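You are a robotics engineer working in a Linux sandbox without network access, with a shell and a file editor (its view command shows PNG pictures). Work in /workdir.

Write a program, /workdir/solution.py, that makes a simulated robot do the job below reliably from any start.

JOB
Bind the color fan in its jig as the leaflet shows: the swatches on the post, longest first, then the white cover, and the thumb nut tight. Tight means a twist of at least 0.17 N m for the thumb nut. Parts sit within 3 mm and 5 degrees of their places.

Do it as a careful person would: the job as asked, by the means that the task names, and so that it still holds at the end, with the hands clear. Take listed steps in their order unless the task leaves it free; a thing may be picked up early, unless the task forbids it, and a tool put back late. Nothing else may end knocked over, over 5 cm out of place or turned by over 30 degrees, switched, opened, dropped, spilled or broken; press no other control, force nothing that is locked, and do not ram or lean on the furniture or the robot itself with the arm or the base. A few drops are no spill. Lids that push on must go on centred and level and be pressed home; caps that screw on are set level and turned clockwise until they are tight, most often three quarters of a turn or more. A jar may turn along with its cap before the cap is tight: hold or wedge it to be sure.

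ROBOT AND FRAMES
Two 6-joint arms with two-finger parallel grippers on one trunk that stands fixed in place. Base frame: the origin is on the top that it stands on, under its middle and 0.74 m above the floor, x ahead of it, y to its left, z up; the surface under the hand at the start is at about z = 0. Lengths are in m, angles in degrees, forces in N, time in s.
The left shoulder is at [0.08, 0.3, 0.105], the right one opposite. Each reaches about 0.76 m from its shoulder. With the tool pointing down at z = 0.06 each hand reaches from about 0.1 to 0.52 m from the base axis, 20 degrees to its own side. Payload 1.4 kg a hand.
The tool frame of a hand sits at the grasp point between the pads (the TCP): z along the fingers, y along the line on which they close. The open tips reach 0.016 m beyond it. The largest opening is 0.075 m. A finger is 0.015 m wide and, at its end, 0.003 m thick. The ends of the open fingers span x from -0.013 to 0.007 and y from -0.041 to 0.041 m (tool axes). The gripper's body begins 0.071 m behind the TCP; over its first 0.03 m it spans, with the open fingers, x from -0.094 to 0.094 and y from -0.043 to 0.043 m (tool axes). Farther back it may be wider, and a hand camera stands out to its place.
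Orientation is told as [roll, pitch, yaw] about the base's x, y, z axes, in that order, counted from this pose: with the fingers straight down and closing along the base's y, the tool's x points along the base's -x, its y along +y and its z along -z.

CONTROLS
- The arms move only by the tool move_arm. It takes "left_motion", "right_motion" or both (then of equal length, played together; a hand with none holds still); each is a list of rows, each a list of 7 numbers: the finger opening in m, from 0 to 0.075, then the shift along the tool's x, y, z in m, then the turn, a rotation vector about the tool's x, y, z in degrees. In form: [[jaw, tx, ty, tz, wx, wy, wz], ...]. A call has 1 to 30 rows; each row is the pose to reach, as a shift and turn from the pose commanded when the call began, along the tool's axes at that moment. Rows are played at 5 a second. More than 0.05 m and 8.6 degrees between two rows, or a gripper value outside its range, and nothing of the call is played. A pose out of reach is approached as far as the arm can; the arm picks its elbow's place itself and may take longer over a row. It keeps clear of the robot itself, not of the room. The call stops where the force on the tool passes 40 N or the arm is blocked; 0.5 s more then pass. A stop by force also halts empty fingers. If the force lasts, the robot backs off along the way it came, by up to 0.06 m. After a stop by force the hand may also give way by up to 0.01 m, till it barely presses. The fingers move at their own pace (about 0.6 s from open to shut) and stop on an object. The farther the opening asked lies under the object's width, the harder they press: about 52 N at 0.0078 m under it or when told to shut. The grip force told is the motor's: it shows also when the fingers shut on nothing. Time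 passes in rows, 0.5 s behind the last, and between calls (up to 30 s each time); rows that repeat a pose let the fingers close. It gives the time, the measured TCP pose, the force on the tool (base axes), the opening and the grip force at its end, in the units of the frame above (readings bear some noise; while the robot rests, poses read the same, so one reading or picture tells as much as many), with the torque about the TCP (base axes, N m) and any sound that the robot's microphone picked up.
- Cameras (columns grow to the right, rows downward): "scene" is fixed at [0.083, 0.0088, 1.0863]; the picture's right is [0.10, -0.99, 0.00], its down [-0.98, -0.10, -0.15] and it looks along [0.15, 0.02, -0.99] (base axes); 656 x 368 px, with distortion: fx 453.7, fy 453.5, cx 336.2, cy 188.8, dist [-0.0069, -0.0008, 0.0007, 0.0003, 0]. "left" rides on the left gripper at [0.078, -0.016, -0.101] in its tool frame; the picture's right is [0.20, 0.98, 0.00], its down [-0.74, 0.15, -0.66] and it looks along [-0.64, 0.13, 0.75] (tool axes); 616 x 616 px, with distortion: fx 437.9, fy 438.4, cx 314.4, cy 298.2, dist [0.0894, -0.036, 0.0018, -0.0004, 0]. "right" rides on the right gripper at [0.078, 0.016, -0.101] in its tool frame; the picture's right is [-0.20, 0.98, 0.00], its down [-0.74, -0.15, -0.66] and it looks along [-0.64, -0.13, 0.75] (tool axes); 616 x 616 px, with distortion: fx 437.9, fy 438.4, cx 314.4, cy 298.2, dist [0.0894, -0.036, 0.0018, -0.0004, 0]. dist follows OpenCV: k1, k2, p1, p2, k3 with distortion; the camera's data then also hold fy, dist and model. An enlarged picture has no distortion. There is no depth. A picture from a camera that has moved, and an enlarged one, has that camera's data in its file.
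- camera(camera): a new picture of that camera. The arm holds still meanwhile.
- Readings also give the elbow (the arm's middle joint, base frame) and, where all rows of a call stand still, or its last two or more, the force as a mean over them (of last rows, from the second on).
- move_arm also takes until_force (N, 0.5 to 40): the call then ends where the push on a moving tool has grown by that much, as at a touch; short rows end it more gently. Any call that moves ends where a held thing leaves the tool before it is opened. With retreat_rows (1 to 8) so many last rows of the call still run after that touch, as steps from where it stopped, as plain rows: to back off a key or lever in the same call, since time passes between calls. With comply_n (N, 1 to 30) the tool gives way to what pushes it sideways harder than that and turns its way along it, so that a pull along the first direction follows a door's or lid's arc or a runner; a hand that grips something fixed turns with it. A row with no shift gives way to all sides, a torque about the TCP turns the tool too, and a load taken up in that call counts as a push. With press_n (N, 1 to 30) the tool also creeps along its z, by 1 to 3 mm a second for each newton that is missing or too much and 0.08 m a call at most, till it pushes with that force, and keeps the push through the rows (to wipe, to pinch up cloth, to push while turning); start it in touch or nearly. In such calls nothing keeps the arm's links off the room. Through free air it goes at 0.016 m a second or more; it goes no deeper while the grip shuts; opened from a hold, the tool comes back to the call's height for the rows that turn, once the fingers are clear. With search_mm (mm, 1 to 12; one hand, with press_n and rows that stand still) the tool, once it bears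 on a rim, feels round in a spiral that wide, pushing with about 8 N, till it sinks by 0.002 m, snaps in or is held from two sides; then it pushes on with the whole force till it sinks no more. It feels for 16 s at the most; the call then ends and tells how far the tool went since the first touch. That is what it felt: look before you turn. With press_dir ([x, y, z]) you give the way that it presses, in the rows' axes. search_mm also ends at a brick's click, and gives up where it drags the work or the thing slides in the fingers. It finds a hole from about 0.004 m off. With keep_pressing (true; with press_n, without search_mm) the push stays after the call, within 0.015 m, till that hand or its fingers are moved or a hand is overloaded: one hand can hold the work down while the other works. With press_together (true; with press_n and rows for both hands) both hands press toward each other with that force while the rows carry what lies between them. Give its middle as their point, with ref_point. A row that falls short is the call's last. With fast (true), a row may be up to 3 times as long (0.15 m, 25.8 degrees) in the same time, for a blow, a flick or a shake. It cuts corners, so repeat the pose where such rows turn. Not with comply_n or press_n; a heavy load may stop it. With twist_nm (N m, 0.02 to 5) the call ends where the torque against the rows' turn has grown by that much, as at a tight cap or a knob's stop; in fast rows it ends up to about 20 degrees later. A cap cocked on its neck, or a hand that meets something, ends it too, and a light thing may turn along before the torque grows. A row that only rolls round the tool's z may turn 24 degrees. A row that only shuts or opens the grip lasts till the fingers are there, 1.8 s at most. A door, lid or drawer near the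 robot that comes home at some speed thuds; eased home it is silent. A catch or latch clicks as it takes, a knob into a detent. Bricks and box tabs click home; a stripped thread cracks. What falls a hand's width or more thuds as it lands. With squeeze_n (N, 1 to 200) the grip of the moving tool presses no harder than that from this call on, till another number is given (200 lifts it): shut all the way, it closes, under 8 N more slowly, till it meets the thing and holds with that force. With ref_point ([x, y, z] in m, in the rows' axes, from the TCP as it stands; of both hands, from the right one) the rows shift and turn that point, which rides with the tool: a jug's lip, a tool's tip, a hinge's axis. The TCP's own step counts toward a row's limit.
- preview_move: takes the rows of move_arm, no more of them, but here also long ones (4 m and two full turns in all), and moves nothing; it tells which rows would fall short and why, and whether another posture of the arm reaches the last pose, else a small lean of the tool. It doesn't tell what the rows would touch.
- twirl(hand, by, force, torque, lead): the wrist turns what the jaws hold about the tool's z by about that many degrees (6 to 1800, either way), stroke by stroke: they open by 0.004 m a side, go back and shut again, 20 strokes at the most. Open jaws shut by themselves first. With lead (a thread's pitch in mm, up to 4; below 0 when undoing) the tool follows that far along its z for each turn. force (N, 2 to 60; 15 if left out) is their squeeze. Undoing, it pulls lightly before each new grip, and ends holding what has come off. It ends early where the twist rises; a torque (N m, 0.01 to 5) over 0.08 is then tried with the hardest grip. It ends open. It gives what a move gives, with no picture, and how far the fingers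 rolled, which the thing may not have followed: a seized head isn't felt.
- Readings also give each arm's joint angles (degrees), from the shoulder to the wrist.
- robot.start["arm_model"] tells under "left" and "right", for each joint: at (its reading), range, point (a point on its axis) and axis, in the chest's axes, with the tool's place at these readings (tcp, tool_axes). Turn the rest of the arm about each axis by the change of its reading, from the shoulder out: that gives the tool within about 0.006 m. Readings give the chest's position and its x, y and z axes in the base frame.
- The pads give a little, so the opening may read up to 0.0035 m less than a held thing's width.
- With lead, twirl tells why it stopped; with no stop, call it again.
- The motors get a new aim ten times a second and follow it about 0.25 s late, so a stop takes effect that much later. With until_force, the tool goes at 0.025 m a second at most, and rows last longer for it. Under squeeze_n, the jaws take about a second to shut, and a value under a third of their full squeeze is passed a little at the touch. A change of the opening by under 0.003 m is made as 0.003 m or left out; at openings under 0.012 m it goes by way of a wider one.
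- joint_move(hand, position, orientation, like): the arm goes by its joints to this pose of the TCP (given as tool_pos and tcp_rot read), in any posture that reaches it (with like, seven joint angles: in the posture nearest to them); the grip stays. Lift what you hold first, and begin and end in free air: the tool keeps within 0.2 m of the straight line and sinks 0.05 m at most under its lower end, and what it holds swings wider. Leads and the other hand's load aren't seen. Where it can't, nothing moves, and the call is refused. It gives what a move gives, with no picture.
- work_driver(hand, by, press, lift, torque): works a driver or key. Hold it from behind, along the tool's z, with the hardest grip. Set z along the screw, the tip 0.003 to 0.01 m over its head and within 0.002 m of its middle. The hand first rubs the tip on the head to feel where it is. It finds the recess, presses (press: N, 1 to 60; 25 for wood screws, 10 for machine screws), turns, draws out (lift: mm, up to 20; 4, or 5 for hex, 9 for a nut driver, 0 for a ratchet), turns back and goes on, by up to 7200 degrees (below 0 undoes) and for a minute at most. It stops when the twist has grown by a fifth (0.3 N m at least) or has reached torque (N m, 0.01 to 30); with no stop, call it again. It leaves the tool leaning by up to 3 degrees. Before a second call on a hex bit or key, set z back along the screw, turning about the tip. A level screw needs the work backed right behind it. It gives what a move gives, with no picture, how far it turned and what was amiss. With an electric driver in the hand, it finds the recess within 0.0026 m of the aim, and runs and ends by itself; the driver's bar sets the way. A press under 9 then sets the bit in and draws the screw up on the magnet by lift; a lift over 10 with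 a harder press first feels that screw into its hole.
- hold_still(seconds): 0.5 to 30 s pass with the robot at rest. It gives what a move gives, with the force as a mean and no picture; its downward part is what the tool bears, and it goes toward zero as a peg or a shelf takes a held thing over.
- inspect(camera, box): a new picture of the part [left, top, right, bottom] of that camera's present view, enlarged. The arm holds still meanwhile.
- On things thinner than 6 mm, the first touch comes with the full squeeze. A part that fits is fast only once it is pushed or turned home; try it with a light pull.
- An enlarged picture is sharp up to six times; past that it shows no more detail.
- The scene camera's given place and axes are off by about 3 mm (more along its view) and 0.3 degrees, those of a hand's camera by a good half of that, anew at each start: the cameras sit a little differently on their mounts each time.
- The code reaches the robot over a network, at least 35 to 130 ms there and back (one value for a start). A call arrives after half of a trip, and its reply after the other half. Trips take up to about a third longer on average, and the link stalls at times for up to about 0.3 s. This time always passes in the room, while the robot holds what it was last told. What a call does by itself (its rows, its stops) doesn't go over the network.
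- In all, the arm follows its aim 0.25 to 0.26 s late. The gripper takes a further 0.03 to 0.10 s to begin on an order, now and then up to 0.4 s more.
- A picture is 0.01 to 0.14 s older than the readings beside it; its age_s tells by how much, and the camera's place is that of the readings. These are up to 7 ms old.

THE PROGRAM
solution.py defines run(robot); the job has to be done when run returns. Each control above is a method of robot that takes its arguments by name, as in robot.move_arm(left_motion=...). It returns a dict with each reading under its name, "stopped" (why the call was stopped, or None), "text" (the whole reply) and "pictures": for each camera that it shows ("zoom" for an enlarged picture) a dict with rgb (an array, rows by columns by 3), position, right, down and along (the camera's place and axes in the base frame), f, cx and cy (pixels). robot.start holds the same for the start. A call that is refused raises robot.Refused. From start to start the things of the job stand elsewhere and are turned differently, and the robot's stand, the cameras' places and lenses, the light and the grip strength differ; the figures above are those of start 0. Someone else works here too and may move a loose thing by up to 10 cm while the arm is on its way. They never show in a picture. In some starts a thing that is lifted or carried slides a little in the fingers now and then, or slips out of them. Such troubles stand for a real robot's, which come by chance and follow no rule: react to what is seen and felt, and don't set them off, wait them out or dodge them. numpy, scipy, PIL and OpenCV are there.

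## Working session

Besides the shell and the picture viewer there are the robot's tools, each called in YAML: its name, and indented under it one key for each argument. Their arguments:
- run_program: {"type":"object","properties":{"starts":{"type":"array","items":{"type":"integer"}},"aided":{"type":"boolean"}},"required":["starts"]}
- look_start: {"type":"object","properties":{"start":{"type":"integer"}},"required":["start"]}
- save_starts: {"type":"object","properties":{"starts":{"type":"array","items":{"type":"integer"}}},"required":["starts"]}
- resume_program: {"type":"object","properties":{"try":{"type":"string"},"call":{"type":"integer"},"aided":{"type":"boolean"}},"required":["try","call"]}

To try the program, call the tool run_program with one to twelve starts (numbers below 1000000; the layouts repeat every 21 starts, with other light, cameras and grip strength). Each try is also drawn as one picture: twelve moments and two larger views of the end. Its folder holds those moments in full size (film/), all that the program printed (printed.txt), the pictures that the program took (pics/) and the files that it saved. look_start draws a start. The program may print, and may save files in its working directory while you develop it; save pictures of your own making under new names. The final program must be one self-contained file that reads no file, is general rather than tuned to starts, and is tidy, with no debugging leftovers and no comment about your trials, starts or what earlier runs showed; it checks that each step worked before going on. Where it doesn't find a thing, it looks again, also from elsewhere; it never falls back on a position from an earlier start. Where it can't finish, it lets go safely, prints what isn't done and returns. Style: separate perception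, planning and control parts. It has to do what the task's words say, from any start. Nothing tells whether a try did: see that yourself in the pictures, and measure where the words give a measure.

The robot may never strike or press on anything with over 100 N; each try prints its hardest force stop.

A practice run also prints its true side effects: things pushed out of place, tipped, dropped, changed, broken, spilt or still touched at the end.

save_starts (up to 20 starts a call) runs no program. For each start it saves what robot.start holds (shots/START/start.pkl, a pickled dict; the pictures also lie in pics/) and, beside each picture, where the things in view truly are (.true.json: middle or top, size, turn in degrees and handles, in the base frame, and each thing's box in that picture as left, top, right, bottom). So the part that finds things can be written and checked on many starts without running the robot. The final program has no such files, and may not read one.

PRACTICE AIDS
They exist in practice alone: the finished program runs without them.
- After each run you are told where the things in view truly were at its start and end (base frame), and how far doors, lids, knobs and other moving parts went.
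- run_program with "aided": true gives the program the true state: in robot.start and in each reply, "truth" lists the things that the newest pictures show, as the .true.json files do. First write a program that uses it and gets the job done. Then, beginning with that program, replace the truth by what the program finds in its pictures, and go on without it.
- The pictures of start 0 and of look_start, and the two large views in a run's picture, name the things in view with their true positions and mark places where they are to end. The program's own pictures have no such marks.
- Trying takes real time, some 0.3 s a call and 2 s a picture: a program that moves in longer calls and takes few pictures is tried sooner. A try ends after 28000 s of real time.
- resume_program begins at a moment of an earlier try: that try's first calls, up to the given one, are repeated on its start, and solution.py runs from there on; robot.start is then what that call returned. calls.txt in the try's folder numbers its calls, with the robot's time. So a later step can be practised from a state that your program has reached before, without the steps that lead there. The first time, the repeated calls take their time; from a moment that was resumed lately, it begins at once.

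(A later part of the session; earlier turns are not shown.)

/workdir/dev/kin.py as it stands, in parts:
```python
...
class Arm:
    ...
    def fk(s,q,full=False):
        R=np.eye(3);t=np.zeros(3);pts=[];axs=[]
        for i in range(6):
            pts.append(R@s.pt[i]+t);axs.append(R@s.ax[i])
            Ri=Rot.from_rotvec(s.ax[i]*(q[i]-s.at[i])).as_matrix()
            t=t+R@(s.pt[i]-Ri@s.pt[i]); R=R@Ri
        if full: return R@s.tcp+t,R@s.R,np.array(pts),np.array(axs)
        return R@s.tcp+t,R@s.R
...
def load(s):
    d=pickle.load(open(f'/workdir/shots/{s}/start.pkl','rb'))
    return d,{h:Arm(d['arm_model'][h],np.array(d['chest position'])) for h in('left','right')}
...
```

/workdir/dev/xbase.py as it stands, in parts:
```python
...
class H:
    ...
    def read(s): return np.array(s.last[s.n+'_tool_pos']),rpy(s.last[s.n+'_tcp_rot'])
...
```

View /workdir/m.png

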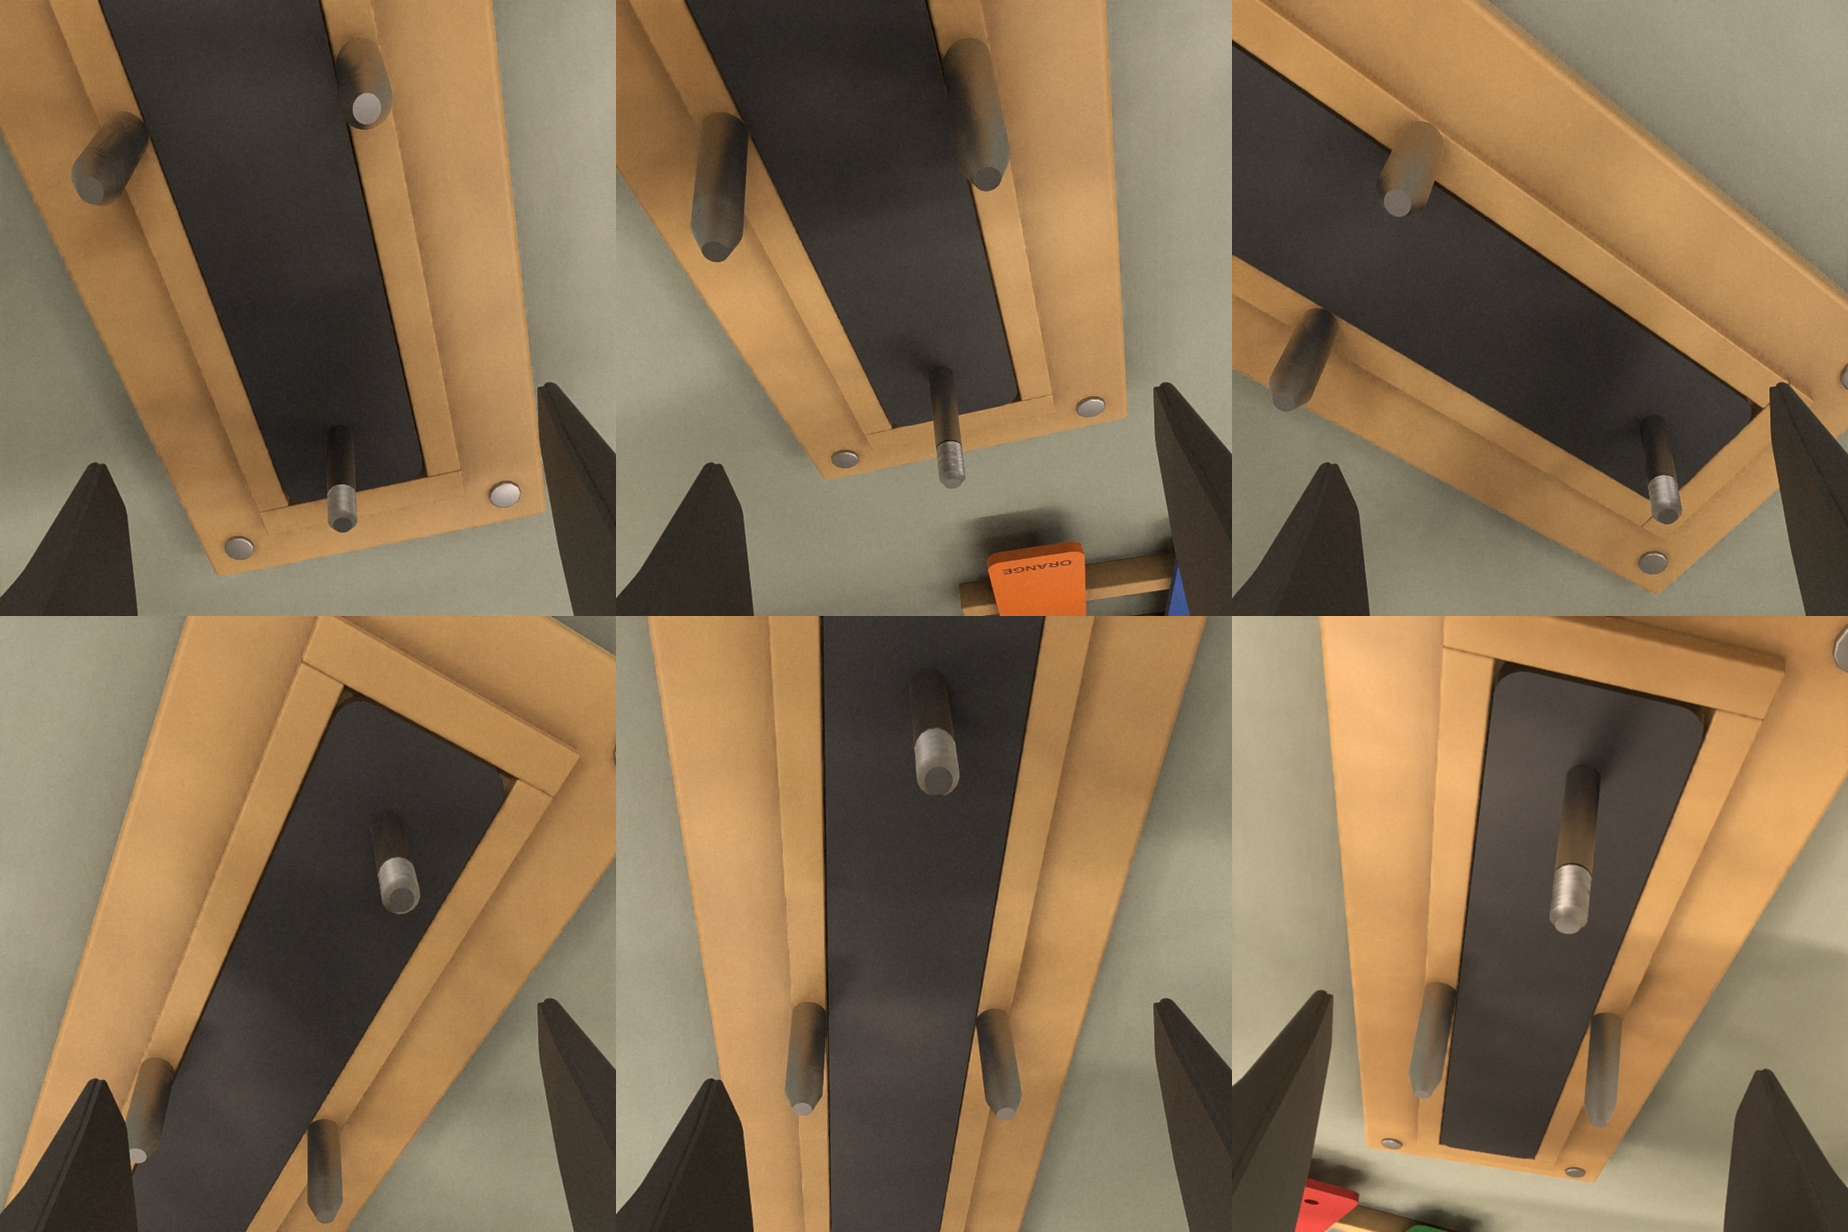

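```bash
cd /workdir; cat > dev/p1_common.py <<'E'
"""Bind a color fan: swatches and cover onto the post of the jig, then the thumb nut.

The file has four parts: geometry, perception, planning and control.
Lengths are in metres; angles are in degrees where nothing else is said.
Poses are 4 x 4 matrices; a_in_b is the pose of a in the frame of b.
"""
import itertools
from collections import namedtuple

import cv2
import numpy as np
from scipy.spatial.transform import Rotation

# --------------------------------------------------------------------------------------
# Geometry
# --------------------------------------------------------------------------------------

X, Y, Z = np.eye(3)
FINGERS_DOWN = np.diag([-1.0, 1.0, -1.0, 1.0])


def frame(rotation=np.eye(3), position=(0, 0, 0)):
    pose = np.eye(4)
    pose[:3, :3], pose[:3, 3] = rotation, position
    return pose


def shift(x=0.0, y=0.0, z=0.0):
    return frame(position=(x, y, z))


def turn(axis, degrees):
    return frame(Rotation.from_rotvec(np.asarray(axis) * np.radians(degrees)).as_matrix())


def flat(position, yaw):
    """A level pose."""
    return shift(*position) @ turn(Z, yaw)


def inverse(pose):
    return frame(pose[:3, :3].T, -pose[:3, :3].T @ pose[:3, 3])


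def carry(pose, points):
    return np.asarray(points) @ pose[:3, :3].T + pose[:3, 3]


def from_step(step):
    """The pose given by a shift and a rotation vector in radians."""
    return frame(Rotation.from_rotvec(step[3:]).as_matrix(), step[:3])


def to_step(pose):
    return np.r_[pose[:3, 3], Rotation.from_matrix(pose[:3, :3]).as_rotvec()]


def gap_between(a, b):
    """Distance and angle between two poses."""
    step = to_step(inverse(a) @ b)
    return np.linalg.norm(step[:3]), np.degrees(np.linalg.norm(step[3:]))


def blend(a, b, share):
    return a @ from_step(to_step(inverse(a) @ b) * share)


def yaw_of(pose):
    return np.degrees(np.arctan2(pose[1, 0], pose[0, 0]))


def lean_of(pose):
    """Angle between the pose's z and the vertical."""
    return np.degrees(np.arccos(np.clip(pose[2, 2], -1, 1)))


def wrap(degrees):
    return (degrees + 180) % 360 - 180


def unit(vectors):
    return vectors / np.maximum(np.linalg.norm(vectors, axis=-1, keepdims=True), 1e-12)


def box_corners(xs, ys, zs):
    return np.array(list(itertools.product(xs, ys, zs)), float)


def circle(radius, count=24):
    angles = np.linspace(0, 2 * np.pi, count, endpoint=False)
    return radius * np.c_[np.cos(angles), np.sin(angles), np.zeros(count)]


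def spread(position, tilt, yaw):
    """Covariance of a pose: position in metres (one number or three), angles in degrees."""
    return np.diag(np.r_[np.ones(3) * position, np.radians([tilt, tilt, yaw])] ** 2)


E
cat > dev/p2_fit.py <<'E'
# --------------------------------------------------------------------------------------
# Perception: pictures and the fitting of outlines
# --------------------------------------------------------------------------------------

class Picture:
    """A picture with its camera; `hidden` marks the pixels that the robot itself covers."""

    def __init__(self, data):
        self.rgb = np.ascontiguousarray(data["rgb"], np.float32)
        axes = np.array([data["right"], data["down"], data["along"]]).T
        self.pose = frame(Rotation.from_matrix(axes).as_matrix(), data["position"])
        self.focal = np.array([data["f"], data.get("fy", data["f"])])
        self.centre = np.array([data["cx"], data["cy"]])
        self.dist = data.get("dist")
        self.hidden = np.zeros(self.rgb.shape[:2], np.uint8)

    def pixels(self, points):
        """Where points, given in the camera's frame, appear."""
        xy = points[..., :2] / np.maximum(points[..., 2:], 1e-3)
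        if self.dist is not None:
            k1, k2, p1, p2, k3 = self.dist
            x, y = xy[..., 0], xy[..., 1]
            r2 = np.minimum(x * x + y * y, 1.5)
            gain = 1 + r2 * (k1 + r2 * (k2 + r2 * k3))
            xy = np.stack([x * gain + 2 * p1 * x * y + p2 * (r2 + 2 * x * x),
                           y * gain + p1 * (r2 + 2 * y * y) + 2 * p2 * x * y], -1)
        return np.clip(xy * self.focal + self.centre, -2e4, 2e4)

    def colours(self, pixels):
        grid = pixels.reshape(len(pixels), -1, 2).astype(np.float32)
        found = cv2.remap(self.rgb, grid, None, cv2.INTER_LINEAR, borderMode=cv2.BORDER_REPLICATE)
        return found.reshape(pixels.shape[:-1] + (3,))

    def shows(self, pixels, hidden=None):
        hidden = self.hidden if hidden is None else hidden
        u, v = np.moveaxis(np.rint(pixels).astype(int), -1, 0)
        height, width = hidden.shape
        inside = (u >= 1) & (v >= 1) & (u < width - 1) & (v < height - 1)
        return inside & (hidden[np.clip(v, 0, height - 1), np.clip(u, 0, width - 1)] == 0)

    def covered_by(self, bodies, margin=0.0):
        """`hidden` with convex bodies added, each given by points in the camera's frame."""
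        mask = self.hidden.copy()
        for body in bodies:
            body = body[body[:, 2] > 0.01]
            if len(body) < 3:
                continue
            hull = cv2.convexHull(np.rint(self.pixels(body)).astype(np.int32))
            cv2.fillConvexPoly(mask, hull, 1)
            width = int(2 * margin * self.focal[0] / body[:, 2].mean())
            if width:
                cv2.polylines(mask, [hull], True, 1, min(width, 200))
        return mask


# Points on edges, with the edge's direction and the way from the inside to the outside.
# `measure` turns colours into a number that falls by about one across such an edge.
Edges = namedtuple("Edges", "name points along outward measure")
Fit = namedtuple("Fit", "pose covariance found expected")


def ring_edges(name, centre, radius, measure, inward=False, count=16):
    outward = circle(1.0, count)
    return Edges(name, centre + radius * outward, np.cross(Z, outward),
                 -outward if inward else outward, measure)


def line_edges(name, start, end, outward, measure, pitch=0.002):
    start, end = np.array(start, float), np.array(end, float)
    count = max(2, int(np.linalg.norm(end - start) / pitch))
    points = start + (np.arange(count)[:, None] + 0.5) / count * (end - start)
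    return Edges(name, points, np.tile(unit(end - start), (count, 1)),
                 np.tile(outward, (count, 1)), measure)


def some_edges(edges, keep):
    return edges._replace(points=edges.points[keep], along=edges.along[keep],
                          outward=edges.outward[keep])


def trace_edges(picture, pose, edges, reach, hidden):
    """Search across each edge point, `reach` metres to either side, for the edge in the picture.

    Returns the points in view, the edge's pixels, its normals and which were found.
    """
    points = carry(pose, edges.points)
    pixels = picture.pixels(points)
    along = unit(picture.pixels(carry(pose, edges.points + 1e-4 * edges.along)) - pixels)
    normal = along[:, ::-1] * [1, -1]
    outward = picture.pixels(carry(pose, edges.points + 1e-4 * edges.outward)) - pixels
    normal *= np.where(np.sum(normal * outward, 1) < 0, -1, 1)[:, None]
    seen = (points[:, 2] > 0.02) & picture.shows(pixels + 4 * normal, hidden) \
        & picture.shows(pixels - 4 * normal, hidden)
    if not seen.any():
        return None
    pixels, along, normal = pixels[seen], along[seen], normal[seen]
    width = np.clip(reach * picture.focal[0] / points[seen, 2], 1.5, 60)[:, None]
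    steps = np.arange(-np.ceil(width.max()) - 4, np.ceil(width.max()) + 4.1, 0.5)
    across = pixels[:, None] + steps[:, None] * normal[:, None]
    colours = np.mean([picture.colours(across + k * along[:, None]) for k in (-1.5, 0, 1.5)], 0)
    offsets = np.arange(-3, 3.1, 0.5)
    kernel = -offsets * np.exp(-0.5 * (offsets / 1.2) ** 2)
    kernel /= kernel[kernel > 0].sum()
    fall = cv2.filter2D(edges.measure(colours).astype(np.float32), -1, kernel[None],
                        borderType=cv2.BORDER_REPLICATE)
    peak = np.zeros(fall.shape, bool)
    peak[:, 1:-1] = (fall[:, 1:-1] >= fall[:, :-2]) & (fall[:, 1:-1] > fall[:, 2:])
    usable = peak & (np.abs(steps) <= width) & picture.shows(across, hidden)
    rating = np.where(usable, fall * np.exp(-0.5 * (steps / width) ** 2), 0)
    best = np.clip(rating.argmax(1), 1, len(steps) - 2)
    rows = np.arange(len(best))
    before, top, after = (fall[rows, best + k] for k in (-1, 0, 1))
    fine = 0.25 * (before - after) / np.minimum(before - 2 * top + after, -1e-6)
    where = steps[best] + np.clip(fine, -0.5, 0.5)
    found = (rating[rows, best] > 0) & (top > 0.15)
    return edges.points[seen], pixels + where[:, None] * normal, normal, found


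def fit_outline(picture, outline, prior, covariance, reaches, bodies=(), hidden=None, start=None):
    """The pose of a thing in the camera's frame that lays its edges on those in the picture.

    `outline(eye, reach)` gives the edges as seen from the point `eye` of the thing's frame;
    `bodies` are convex bodies in that frame which hide some of them.
    """
    pose = prior if start is None else start
    belief = np.linalg.inv(covariance)
    result = Fit(pose, covariance, {}, {})
    for reach in reaches:
        mask = picture.covered_by([carry(pose, body) for body in bodies], 0.0007)
        if hidden is not None:
            mask |= hidden
        traced = [(edges.name, trace_edges(picture, pose, edges, reach, mask))
                  for edges in outline(inverse(pose)[:3, 3], reach) if len(edges.points)]
        traced = [(name, trace) for name, trace in traced if trace is not None]
        if not traced:
            break
        names = np.concatenate([[name] * len(trace[0]) for name, trace in traced])
        points, pixels, normal, found = (np.concatenate(c) for c in zip(*[t for _, t in traced]))
        per_metre = picture.focal[0] / carry(pose, points)[:, 2]

        def misses(guess):
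            return np.sum((picture.pixels(carry(guess, points)) - pixels) * normal, 1)

        for share in (1.0, 0.6, 0.4, 0.3, 0.25):
            miss = misses(pose)
            slopes = np.array([misses(pose @ from_step(s * 1e-5)) - miss
                               for s in np.eye(6)]).T / 1e-5
            scale = np.maximum(share * reach * per_metre, 0.7)
            weight = found / (1 + (miss / scale) ** 2) ** 2 / np.maximum(0.5 * scale, 1.0) ** 2
            knowledge = belief + slopes.T @ (slopes * weight[:, None])
            pull = belief @ to_step(inverse(prior) @ pose) + slopes.T @ (weight * miss)
            pose = pose @ from_step(-np.linalg.solve(knowledge, pull))
        good = found & (np.abs(misses(pose)) < np.maximum(0.0004 * per_metre, 1.0))
        kinds = sorted(set(names))
        result = Fit(pose, np.linalg.inv(knowledge),
                     {kind: int(good[names == kind].sum()) for kind in kinds},
                     {kind: int((names == kind).sum()) for kind in kinds})
    return result


def agreement(fit, *kinds):
    """The share of the expected edge points that were found where the fit puts them."""
    kinds = kinds or fit.expected
    return sum(fit.found.get(k, 0) for k in kinds) / max(1, sum(fit.expected.get(k, 0) for k in kinds))


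def gripper_bodies(gap):
    """Convex bodies, in the tool's frame, that cover the fingers and their slide."""
    sections = [(0.0165, -0.006, 0.006, 0.003), (-0.010, -0.013, 0.006, 0.007),
                (-0.046, -0.032, 0.009, 0.021), (-0.062, -0.038, 0.010, 0.024)]
    bodies = [box_corners((-0.045, 0.022), np.linspace(-0.07, 0.07, 5), (-0.060, -0.075))]
    for side in (-1, 1):
        rings = [box_corners((x0, x1), side * (gap / 2 + np.array([0, thick])), (z,))
                 for z, x0, x1, thick in sections]
        bodies += [np.vstack(pair) for pair in zip(rings, rings[1:])]
    return bodies


E
cat > dev/dbg.py <<'E'
import pickle,sys,os
def draw(pic,pose,outline,reach=0.001,hidden=None,im=None,col=(0,255,0)):
    hidden=pic.hidden if hidden is None else hidden
    if im is None:
        im=pic.rgb[...,::-1].clip(0,255).astype(np.uint8).copy()
        cs,_=cv2.findContours(hidden,cv2.RETR_LIST,cv2.CHAIN_APPROX_NONE); cv2.drawContours(im,cs,-1,(255,0,255),1)
    for e in outline(inverse(pose)[:3,3],reach):
        if not len(e.points): continue
        t=trace_edges(pic,pose,e,reach,hidden)
        if t is None: continue
        P,px,n,f=t; uv=pic.pixels(carry(pose,P)); m=np.abs(((uv-px)*n).sum(1))
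        for a,ok,mm in zip(uv,f,m):
            cv2.circle(im,(int(a[0]*16),int(a[1]*16)),20,col if ok and mm<1.2 else (0,0,255),-1,cv2.LINE_AA,4)
    return im
def tool_read(r,h):
    return frame(Rotation.from_euler('xyz',r[h+'_tcp_rot'],degrees=True).as_matrix(),r[h+'_tool_pos'])@FINGERS_DOWN
def sheet(ims,cols,f='/workdir/m.png',width=1850):
    h=max(i.shape[0] for i in ims);w=max(i.shape[1] for i in ims)
    W=np.zeros((h*((len(ims)+cols-1)//cols),w*cols,3),np.uint8)
    for k,i in enumerate(ims): W[(k//cols)*h:(k//cols)*h+i.shape[0],(k%cols)*w:(k%cols)*w+i.shape[1]]=i
    if W.shape[1]>width: W=cv2.resize(W,None,fx=width/W.shape[1],fy=width/W.shape[1],interpolation=cv2.INTER_AREA)
    cv2.imwrite(f,W)
def st(pose):
    s=to_step(pose); return '[%6.2f %6.2f %6.2f | %5.2f %5.2f %5.2f]'%(*(s[:3]*1e3),*np.degrees(s[3:]))
np.set_printoptions(precision=4,suppress=True,linewidth=200)
E
cat > dev/x4.py <<'E'
for f in('p1_common','p2_fit','dbg'): exec(open(f'/workdir/dev/{f}.py').read())
D=dict(x0=-39,x1=189,w=44,zt=10,zb=0,px0=-17.5,px1=167.5,pw=17.5,pz=14,fx0=-17.3,fx1=167.3,fw=17.3,fz=14,sx0=-30,sx1=180,sy=35,sz=11,sr=4,pinx=72,piny=21.2,pinr=3.5,pinz0=14,pinz1=35,pinz2=40,pinr2=2)
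def wood(c): return (c[...,0]-c[...,2])/100
def jig_outline(eye,reach,D=D):
    d={k:v/1000 for k,v in D.items()}; out=[]
    def sides(x0,x1,w):
        return [((x0,-w),(x0,w),-X),((x1,-w),(x1,w),X),((x0,w),(x1,w),Y),((x0,-w),(x1,-w),-Y)]
    for a,b,n in sides(d['x0'],d['x1'],d['w']):
        z=d['zb'] if (eye-[*a,0])@n>0 else d['zt']
        out.append(line_edges('plate'+('n' if z==d['zb'] else 'f'),(*a,z),(*b,z),n,wood))
    for (a,b,n),(a2,b2,_) in zip(sides(d['px0'],d['px1'],d['pw']),sides(d['fx0'],d['fx1'],d['fw'])):
        if (eye-[*a,0])@n>0: out.append(line_edges('pocketn',(*a,d['pz']),(*b,d['pz']),-n,wood))
        else: out.append(line_edges('pocketf',(*a2,d['fz']),(*b2,d['fz']),-n,wood))
    if reach<0.004:
        for x in(d['sx0'],d['sx1']):
            for y in(-d['sy'],d['sy']): out.append(ring_edges('screw',np.array([x,y,d['sz']]),d['sr'],wood,True))
    return out
bodies=[np.vstack([circle(r,8)+[x,y,z] for z in(0.014,h)]) for x,y,r,h in((0,0,0.003,0.046),(0.072,0.0212,0.0036,0.04),(0.072,-0.0212,0.0036,0.04))]
if __name__=='__main__':
  ALL=[]
  for s,bx in((0,0.318),(2,0.318),(12,0.268)):
    L=pickle.load(open(f'/workdir/runs/005_start{s}/log.pkl','rb')); J=flat((bx,-0.025,0),-90); ims=[]; last=None
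    for e in L:
        if e['tag']=='rest': last=None; continue
        pic=Picture(e['pic']); h=e['hand']; T=tool_read(e['read'],h); ct=inverse(T)@pic.pose
        pic.hidden=pic.covered_by([carry(inverse(ct),b) for b in gripper_bodies(e['read'][h+'_finger_gap'])],0.003)
        prior=inverse(pic.pose)@J
        fit=fit_outline(pic,jig_outline,prior,spread(0.02,5,5),(0.016,0.012,0.008,0.005,0.003,0.002,0.001,0.001),bodies)
        Ttrue=J@inverse(fit.pose)@inverse(ct)
        err=frame(Ttrue[:3,:3]@T[:3,:3].T,Ttrue[:3,3]-T[:3,3])
        print(s,e['tag'],st(err),'%.2f'%agreement(fit),np.round(e['read'][h+'_joint angles']).astype(int)[[0,1,3,4,5,6]] if e['tag']!='S' else (T[:3,3]*1e3).round(1))
        ALL.append((s,e['tag'],h,e['read'],pic,fit,Ttrue,T,e['cmd']))
        if e['tag'] in('R','L'): ims.append(draw(pic,fit.pose,jig_outline))
    if s==0: sheet([ims[i] for i in(0,1,4,7,10,11)],3)
  pickle.dump([(a[:4]+(a[5].pose,)+a[6:]) for a in ALL],open('/workdir/dev/cal1.pkl','wb'))
E
python3 dev/x4.py > o.txt; grep -v -E "^(2|12) (S|J|Rz|Lz)" o.txt
```

```text
0 R [ -1.71   6.40  -0.34 | -0.37 -2.59 -0.43] 0.87 [ 46  22  79  79  90 -44]
0 R [ -1.56   5.05   0.21 | -0.37 -2.70 -0.45] 0.85 [ 49  28  82  70  90 -41]
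0 Rz [ -1.06   4.29   0.20 | -0.31 -2.80 -0.52] 0.96 [ 49  28  82  70  90 -41]
0 R [ -0.93   6.32  -2.09 |  0.11 -2.93 -0.25] 0.88 [ 53  40  67  85  99 -36]
0 Rz [ -1.09   6.11  -2.01 |  0.17 -3.09 -0.25] 0.95 [ 53  40  67  85  99 -36]
0 R [ -1.93   3.43   1.46 | -0.64 -2.40 -0.50] 0.86 [ 41  12 101  54  75 -48]
0 Rz [ -2.05   3.47   1.28 | -0.68 -2.50 -0.50] 0.97 [ 41  12 101  54  75 -48]
0 R [ -2.09   4.60   0.99 | -0.25 -2.51 -0.42] 0.82 [ 51  22  91  67  90 -78]
0 Rz [ -1.44   4.70   0.75 | -0.37 -2.24 -0.44] 0.95 [ 51  22  91  67  90 -78]
0 R [ -2.48   4.36   0.50 | -0.50 -2.68 -0.21] 0.98 [44 29 81 70 90 -6]
0 Rz [ -2.47   5.08  -0.07 | -0.75 -2.96 -0.35] 1.00 [44 29 81 70 90 -6]
0 R [ -1.69   3.68  -0.82 | -0.72 -2.99 -0.37] 0.95 [38 29 82 70 90 38]
0 Rz [ -1.88   3.63  -0.40 | -0.43 -2.73 -0.14] 0.99 [38 29 82 70 90 38]
0 R [ -1.87   3.57  -0.79 | -0.82 -3.53 -0.22] 0.95 [36 20 94 67 90 86]
0 Rz [ -2.22   3.63  -0.88 | -0.88 -3.70 -0.26] 0.99 [36 20 94 67 90 86]
0 R [ -0.60   1.76   0.77 | -0.37 -2.83 -0.34] 0.93 [ 40  18  95  71  99 110]
0 Rz [ -1.43   0.58   0.42 | -0.50 -3.16 -0.34] 1.00 [ 40  18  95  71  99 110]
0 R [ -3.60   3.21   3.16 | -0.38 -2.27 -0.56] 0.99 [ 40   6 106  48  88  -5]
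0 Rz [ -3.48   3.23   3.32 | -0.42 -2.13 -0.60] 1.00 [ 40   6 106  48  88  -5]
0 J [ -1.25   4.60  -0.34 | -0.35 -2.68 -0.55] 0.88 [ 49  28  82  70  90 -41]
0 J [ -1.45   4.89  -0.41 | -0.48 -2.73 -0.51] 0.90 [ 49  28  82  70  90 -41]
0 J [ -1.08   4.65  -0.23 | -0.41 -2.43 -0.43] 0.83 [ 49  28  82  70  90 -41]
0 J [ -1.42   4.71  -0.25 | -0.34 -2.63 -0.40] 0.83 [ 49  28  82  70  90 -41]
0 J [ -2.33   4.96  -0.47 | -0.24 -3.28 -0.38] 0.95 [ 49  28  82  70  90 -41]
0 S [ -1.58   5.23  -0.27 | -0.45 -2.71 -0.46] 0.89 [317.4 -46.1  71. ]
0 S [ -1.56   5.12  -0.25 | -0.44 -2.70 -0.46] 0.89 [317.4 -46.1  71. ]
0 S [ -1.66   5.45  -0.22 | -0.47 -2.69 -0.42] 0.88 [318.6 -45.1  72.6]
0 S [ -1.69   5.40  -0.20 | -0.44 -2.72 -0.42] 0.90 [318.6 -45.1  72.6]
0 S [ -1.35   5.07  -0.24 | -0.44 -2.68 -0.46] 0.88 [318.2 -44.8  72.4]
0 S [ -1.44   5.12  -0.23 | -0.48 -2.73 -0.47] 0.93 [318.2 -44.9  72.4]
0 S [ -1.45   5.07  -0.24 | -0.46 -2.73 -0.47] 0.93 [318.2 -44.9  72.3]
0 S [ -1.48   5.17  -0.28 | -0.49 -2.75 -0.48] 0.94 [318.2 -44.9  72.3]
0 S [ -2.24   5.73  -0.15 | -0.42 -2.73 -0.34] 0.91 [319.9 -45.2  70.6]
0 S [ -2.13   5.75  -0.28 | -0.43 -2.73 -0.34] 0.94 [319.7 -45.   70.8]
0 S [ -1.95   5.47  -0.28 | -0.42 -2.73 -0.38] 0.93 [319.5 -44.7  70.6]
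0 S [ -1.93   5.43  -0.29 | -0.42 -2.72 -0.38] 0.92 [319.5 -44.7  70.6]
0 S [ -2.10   5.61  -0.29 | -0.41 -2.74 -0.36] 0.92 [319.6 -44.9  70.6]
0 S [ -2.01   5.74  -0.36 | -0.42 -2.71 -0.36] 0.93 [319.6 -45.2  70.7]
0 S [ -2.16   5.91  -0.31 | -0.42 -2.71 -0.31] 0.91 [319.9 -45.   71.1]
0 S [ -2.17   5.89  -0.30 | -0.42 -2.75 -0.33] 0.92 [319.9 -45.   71.1]
0 S [ -2.46   5.91  -0.20 | -0.42 -2.73 -0.29] 0.98 [325.2 -41.2  72.1]
0 S [ -2.47   5.72  -0.24 | -0.42 -2.71 -0.29] 0.98 [325.1 -41.   72.2]
0 S [ -2.13   5.46  -0.28 | -0.44 -2.71 -0.35] 0.98 [324.7 -40.8  72.6]
0 S [ -2.12   5.49  -0.29 | -0.44 -2.72 -0.35] 0.98 [324.7 -40.8  72.6]
0 S [ -2.39   5.81  -0.23 | -0.46 -2.68 -0.32] 0.98 [324.7 -40.9  72.5]
0 S [ -2.20   5.65  -0.23 | -0.50 -2.70 -0.36] 0.98 [324.3 -41.   72.2]
0 S [ -1.50   5.01  -0.50 | -0.54 -2.69 -0.44] 0.97 [324.1 -40.1  74.1]
0 S [ -1.97   5.59  -0.22 | -0.48 -2.74 -0.34] 0.97 [324.6 -40.6  73.9]
0 L [  7.90   6.95  -5.60 |  3.19 -0.79 -0.35] 0.96 [ 50  25  86  49  74 -37]
0 Lz [  8.12   6.94  -5.64 |  3.24 -0.77 -0.34] 0.94 [ 50  25  86  49  74 -37]
0 L [  7.18   6.15  -7.60 |  3.33 -0.74 -0.14] 0.92 [ 48  19  98  36  68 -37]
0 Lz [  7.00   5.90  -7.56 |  3.31 -0.72 -0.18] 0.95 [ 48  19  98  36  68 -37]
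0 L [  8.82   7.11  -4.26 |  3.09 -0.71 -0.66] 0.96 [ 53  32  75  61  81 -36]
0 Lz [  8.05  -4.09  -4.86 |  3.45 -0.92 -0.67] 0.86 [ 53  32  75  61  81 -36]
0 L [  9.17   8.76  -5.59 |  3.46 -0.95 -0.34] 0.97 [53 23 91 42 91  3]
0 Lz [  9.25  -4.25  -5.30 |  3.78 -0.63 -0.14] 0.76 [53 23 91 42 91  3]
0 J [  9.17   8.78  -5.60 |  3.46 -0.96 -0.33] 0.97 [53 23 91 42 91  3]
0 J [  8.69   8.53  -5.35 |  3.48 -0.93 -0.34] 0.97 [53 22 91 42 91  3]
0 J [  8.10   8.01  -5.41 |  3.50 -0.91 -0.45] 0.97 [53 22 91 42 91  3]
2 R [ -3.71  -1.80  -5.04 | -0.22 -0.73 -3.41] 0.97 [ 46  23  79  79  90 -44]
2 R [ -2.92  -3.40  -4.38 | -0.20 -0.53 -3.33] 0.96 [ 49  28  82  70  90 -41]
2 R [ -2.29  -3.35  -4.92 |  0.31 -1.62 -3.38] 0.97 [ 53  40  67  85  99 -36]
2 R [ -4.18  -2.02  -3.66 | -0.30  0.53 -2.86] 0.96 [ 40  12 101  54  75 -48]
2 R [ -2.15  -4.23  -4.43 | -0.28 -0.28 -3.34] 0.96 [ 51  22  90  67  90 -78]
2 R [ -3.92  -1.18  -3.22 | -0.09 -0.54 -3.10] 0.99 [44 29 80 70 90 -6]
2 R [ -2.93   0.45  -3.23 | -0.43 -0.91 -3.28] 0.93 [38 29 81 70 90 38]
2 R [ -0.46   0.43  -3.78 | -0.04 -0.92 -3.17] 0.91 [36 20 95 66 90 86]
2 R [  1.01  -3.59  -3.54 |  0.45 -1.22 -3.33] 0.99 [ 40  18  95  71  99 110]
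2 R [ -4.27  -1.53  -2.69 |  0.62  0.52 -2.82] 0.99 [ 40   6 106  48  88  -5]
2 L [  1.79   5.85  -1.31 | -0.19  0.40 -0.56] 0.96 [ 50  25  86  49  74 -37]
2 L [  0.01   4.83  -1.80 |  0.02  0.29 -0.80] 0.93 [ 48  19  98  36  67 -37]
2 L [  1.54   5.60  -1.17 | -0.34  0.66 -0.51] 0.96 [ 53  32  74  61  81 -36]
2 L [ -0.85   5.72  -1.44 |  0.13  0.75 -0.90] 0.97 [53 23 91 41 91  3]
12 R [ -6.10   6.40  -3.16 |  1.83 -1.04 -2.60] 0.96 [ 52  15  89  76  90 -37]
12 R [ -5.67   4.95  -2.43 |  1.71 -0.99 -2.50] 0.95 [ 55  21  92  67  90 -35]
12 R [ -6.02   6.02  -5.59 |  2.08 -1.50 -2.73] 0.93 [ 58  33  79  81  98 -31]
12 R [ -5.49   5.41   0.87 |  1.65 -0.54 -1.89] 0.90 [ 47   4 110  51  77 -41]
12 R [ -6.67   5.29  -2.13 |  1.87 -0.38 -2.30] 0.95 [ 58  16  99  65  90 -72]
12 R [ -5.80   6.11  -1.20 |  1.53 -1.17 -2.25] 0.98 [50 21 92 67 90 -1]
12 R [ -4.31   6.55  -0.65 |  1.16 -1.43 -2.20] 0.96 [43 20 93 66 90 43]
12 R [ -2.25   5.56   0.15 |  1.18 -1.36 -2.33] 0.95 [ 42  12 105  64  90  91]
12 R [ -2.27   3.42   0.20 |  1.85 -1.24 -2.55] 0.99 [ 46  10 104  70  99 116]
12 R [ -6.13   4.85   2.43 |  1.99 -0.48 -1.83] 0.99 [ 46  -2 115  47  90   1]
12 L [ -4.44 -15.71   1.36 | -1.21 -4.37 -1.09] 0.96 [ 56  18  96  44  76 -31]
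12 L [ -5.55 -15.62   2.79 | -1.02 -4.51 -0.86] 0.94 [ 54  12 108  31  70 -31]
12 L [ -4.13 -16.68  -0.87 | -1.31 -4.22 -1.29] 0.98 [ 59  26  84  57  82 -30]
12 L [ -5.27 -12.17   3.33 | -1.10 -3.66 -1.20] 0.96 [59 16 99 40 94  8]
```

View /workdir/m.png

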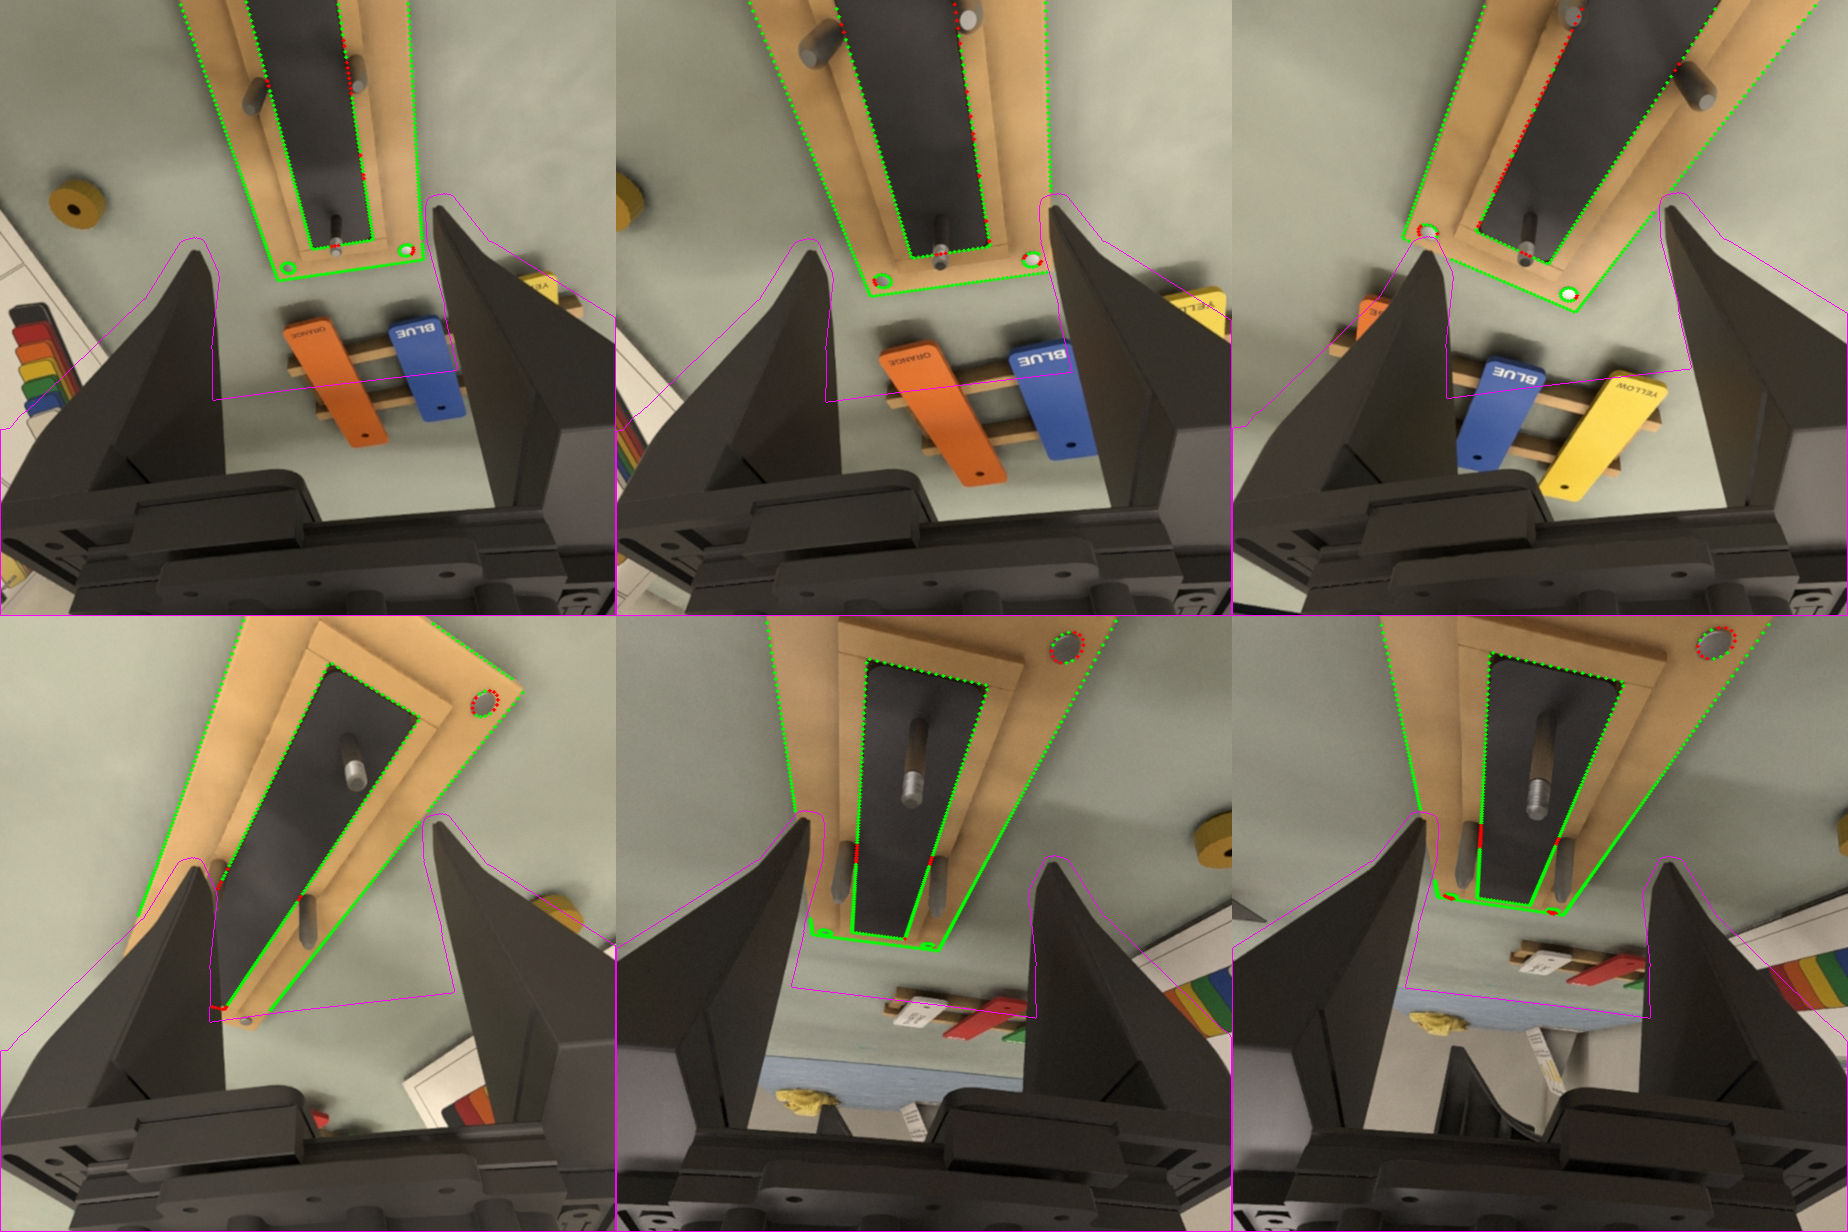

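```bash
cd /workdir; cat > dev/x5.py <<'E'
exec(open('/workdir/dev/x4.py').read().split("if __name__")[0])
from scipy.optimize import least_squares
from scipy.sparse import lil_matrix
D.update(tr=1.8,tz=46,pr=3,pz1=44.5,tx=0,ty=0)
def notwood(c): return -wood(c)
def anyedge(c):
    g=np.linalg.norm(np.diff(c,axis=1,prepend=c[:,:1]),axis=-1); return -np.cumsum(g,1)/80
def cyl(name,eye,c,r,z0,z1,measure,n=8):
    v=eye[:2]-c; dd=np.linalg.norm(v); a=np.arctan2(v[1],v[0]); b=np.arccos(min(1,r/dd)); out=[]
    for sg in(-1,1):
        o=np.array([np.cos(a+sg*b),np.sin(a+sg*b),0]); P=np.array([*c,0])+r*o+np.linspace(z0,z1,n)[:,None]*Z
        out.append(Edges(name,P,np.tile(Z,(n,1)),np.tile(o,(n,1)),measure))
    return out
def full(eye,reach,D=D):
    d={k:v/1000 for k,v in D.items()}
    out=jig_outline(eye,reach,D)
    for sg in(-1,1):
        c=np.array([d['pinx'],sg*d['piny']])
        out+=cyl('pin',eye,c,d['pinr'],0.016,0.033,anyedge)
        out.append(ring_edges('pintop',np.array([*c,d['pinz2']]),d['pinr2'],anyedge,count=12))
    c=np.array([d['tx'],d['ty']])
    out+=cyl('post',eye,c,d['pr'],0.03,0.043,anyedge)
    out.append(ring_edges('posttop',np.array([*c,d['tz']]),d['tr'],anyedge,count=12))
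    return out
import types
views=[]
cal=pickle.load(open('/workdir/dev/cal1.pkl','rb')); k=0
for s,bx in((0,0.318),(2,0.318),(12,0.268)):
    L=[e for e in pickle.load(open(f'/workdir/runs/005_start{s}/log.pkl','rb')) if e['tag']!='rest']
    for e in L:
        if e['tag'] in('Rz','Lz'):
            pic=Picture(e['pic']); h=e['hand']; T=tool_read(e['read'],h); ct=inverse(T)@pic.pose
            pic.hidden=pic.covered_by([carry(inverse(ct),b) for b in gripper_bodies(e['read'][h+'_finger_gap'])],0.003)
            pose=cal[k-1][4]
            fit=fit_outline(pic,jig_outline,pose,spread(0.02,5,5),(0.003,0.002,0.001,0.001),bodies)
            views.append([pic,fit.pose])
        k+=1
free='x0 w zb px0 px1 pw pz fx0 fx1 fw fz sx0 sx1 sy sz sr pinx piny pinr pinz2 pinr2 tr tz pr'.split()
import dbg if False else None
E
sed -i '$d' dev/x5.py; cat >> dev/x5.py <<'E'
def traces(pic,pose,D,reach):
    eye=inverse(pose)[:3,3]; out=[]
    mask=pic.covered_by([carry(pose,b) for b in bodies],0.0007)
    for i,e in enumerate(full(eye,0.001,D)):
        t=trace_edges(pic,pose,e,reach,pic.hidden if e.name[:3] in('pin','pos') else mask)
        if t is None: continue
        idx=[int(np.argmin(np.linalg.norm(e.points-p,axis=1))) for p in t[0]]
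        f=t[3]; out.append((i,np.array(idx)[f],t[1][f],t[2][f],e.name))
    return eye,out
D0=dict(D)
for it,reach in enumerate((0.002,0.0012,0.0008,0.0006,0.0005)):
    H=np.zeros((len(free),)*2);g=np.zeros(len(free)); per=[]; stats={}
    for v in views:
        pic,pose=v; eye,tr=traces(pic,pose,D,reach)
        def res(pose,D):
            E=full(eye,0.001,D)
            return np.concatenate([((pic.pixels(carry(pose,E[i].points[idx]))-px)*n).sum(1) for i,idx,px,n,_ in tr])
        r=res(pose,D); nm=np.concatenate([[t[4]]*len(t[1]) for t in tr])
        for n_ in set(nm): stats.setdefault(n_,[]).extend(r[nm==n_])
        A=np.array([res(pose@from_step(s*1e-5),D)-r for s in np.eye(6)]).T/1e-5
        B=np.array([res(pose,{**D,k:D[k]+0.01})-r for k in free]).T/0.01
        w=1/(1+(r/(reach*2000))**2)**2
        Ai=np.linalg.inv(A.T@(A*w[:,None])); AB=A.T@(B*w[:,None]); Ar=A.T@(w*r)
        H+=B.T@(B*w[:,None])-AB.T@Ai@AB; g+=B.T@(w*r)-AB.T@Ai@Ar; per.append((Ai,AB,Ar))
    pw=np.array([1e6 if k in('w','x0') else 4 for k in free]); H+=np.diag(pw); g+=pw*np.array([D[k]-D0[k] for k in free])
    dx=-np.linalg.solve(H,g)
    for k,d_ in zip(free,dx): D[k]+=d_
    for v,(Ai,AB,Ar) in zip(views,per): v[1]=v[1]@from_step(-Ai@(Ar+AB@dx))
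print({k:round(float(D[k]),2) for k in free}); print(np.sqrt(np.diag(np.linalg.inv(H))).round(2))
print({k:(len(v),round(float(np.median(v)),2),round(float(1.48*np.median(np.abs(v))),2)) for k,v in stats.items()})
sheet([draw(views[i][0],views[i][1],lambda e,r:full(e,r,D)) for i in(13,17,22)],3)
E
time python3 dev/x5.py
cat > dev/x6.py <<'E'
for f in('p1_common','dbg'): exec(open(f'/workdir/dev/{f}.py').read())
import sys; sys.path.insert(0,'/workdir/dev')
from kin import load
from scipy.optimize import least_squares
cal=pickle.load(open('/workdir/dev/cal1.pkl','rb'))
for s in(0,2,12):
    d,A=load(s); a=A['right']; C=[c for c in cal if c[0]==s and c[1]=='R']
    def res(x):
        out=[]
        for c in C:
            q=np.radians(np.array(c[3]['right_joint angles'])[[0,1,3,4,5,6]])
            p0,R0_=a.fk(q);p1,R1=a.fk(q+np.radians(x[:6]))
            T=frame(R1,p1)@inverse(frame(R0_,p0))@c[6]@shift(*x[6:9]/1000)
            e=to_step(inverse(c[5])@T); out+=[*(e[:3]*1000),*(np.degrees(e[3:])*3)]
        return np.r_[out,x[:6]/3,x[6:]/1.5]
    r=least_squares(res,np.zeros(9)); print(s,r.x.round(2),'rms mm, deg',np.sqrt((r.fun[:-9].reshape(-1,6)**2).mean(0))/[1,1,1,3,3,3])
E
python3 dev/x6.py
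```

```text
0 [ 1.65 -1.18  1.86 -2.29  2.23  1.92 -0.76 -0.89 -1.26] rms mm, deg [0.8402 0.5311 1.6996 0.2878 0.2406 0.2399]
2 [ 0.07 -0.87  1.86 -1.34  0.44  3.32  0.38 -0.13  1.02] rms mm, deg [0.9232 0.4685 1.2029 0.2216 0.2239 0.21  ]
12 [ 1.   -1.49  2.28 -2.71 -0.26  3.34 -0.93 -0.83 -1.01] rms mm, deg [0.8276 0.4555 1.8476 0.2854 0.2021 0.2364]Traceback (most recent call last):
  File "/workdir/dev/x5.py", line 59, in <module>
    B=np.array([res(pose,{**D,k:D[k]+0.01})-r for k in free]).T/0.01
                ~~~^^^^^^^^^^^^^^^^^^^^^^^^
  File "/workdir/dev/x5.py", line 55, in res
    return np.concatenate([((pic.pixels(carry(pose,E[i].points[idx]))-px)*n).sum(1) for i,idx,px,n,_ in tr])
                                                   ~~~~~~~~~~~^^^^^
IndexError: index 113 is out of bounds for axis 0 with size 113

real	0m2.277s
user	0m2.156s
sys	0m0.262s
```

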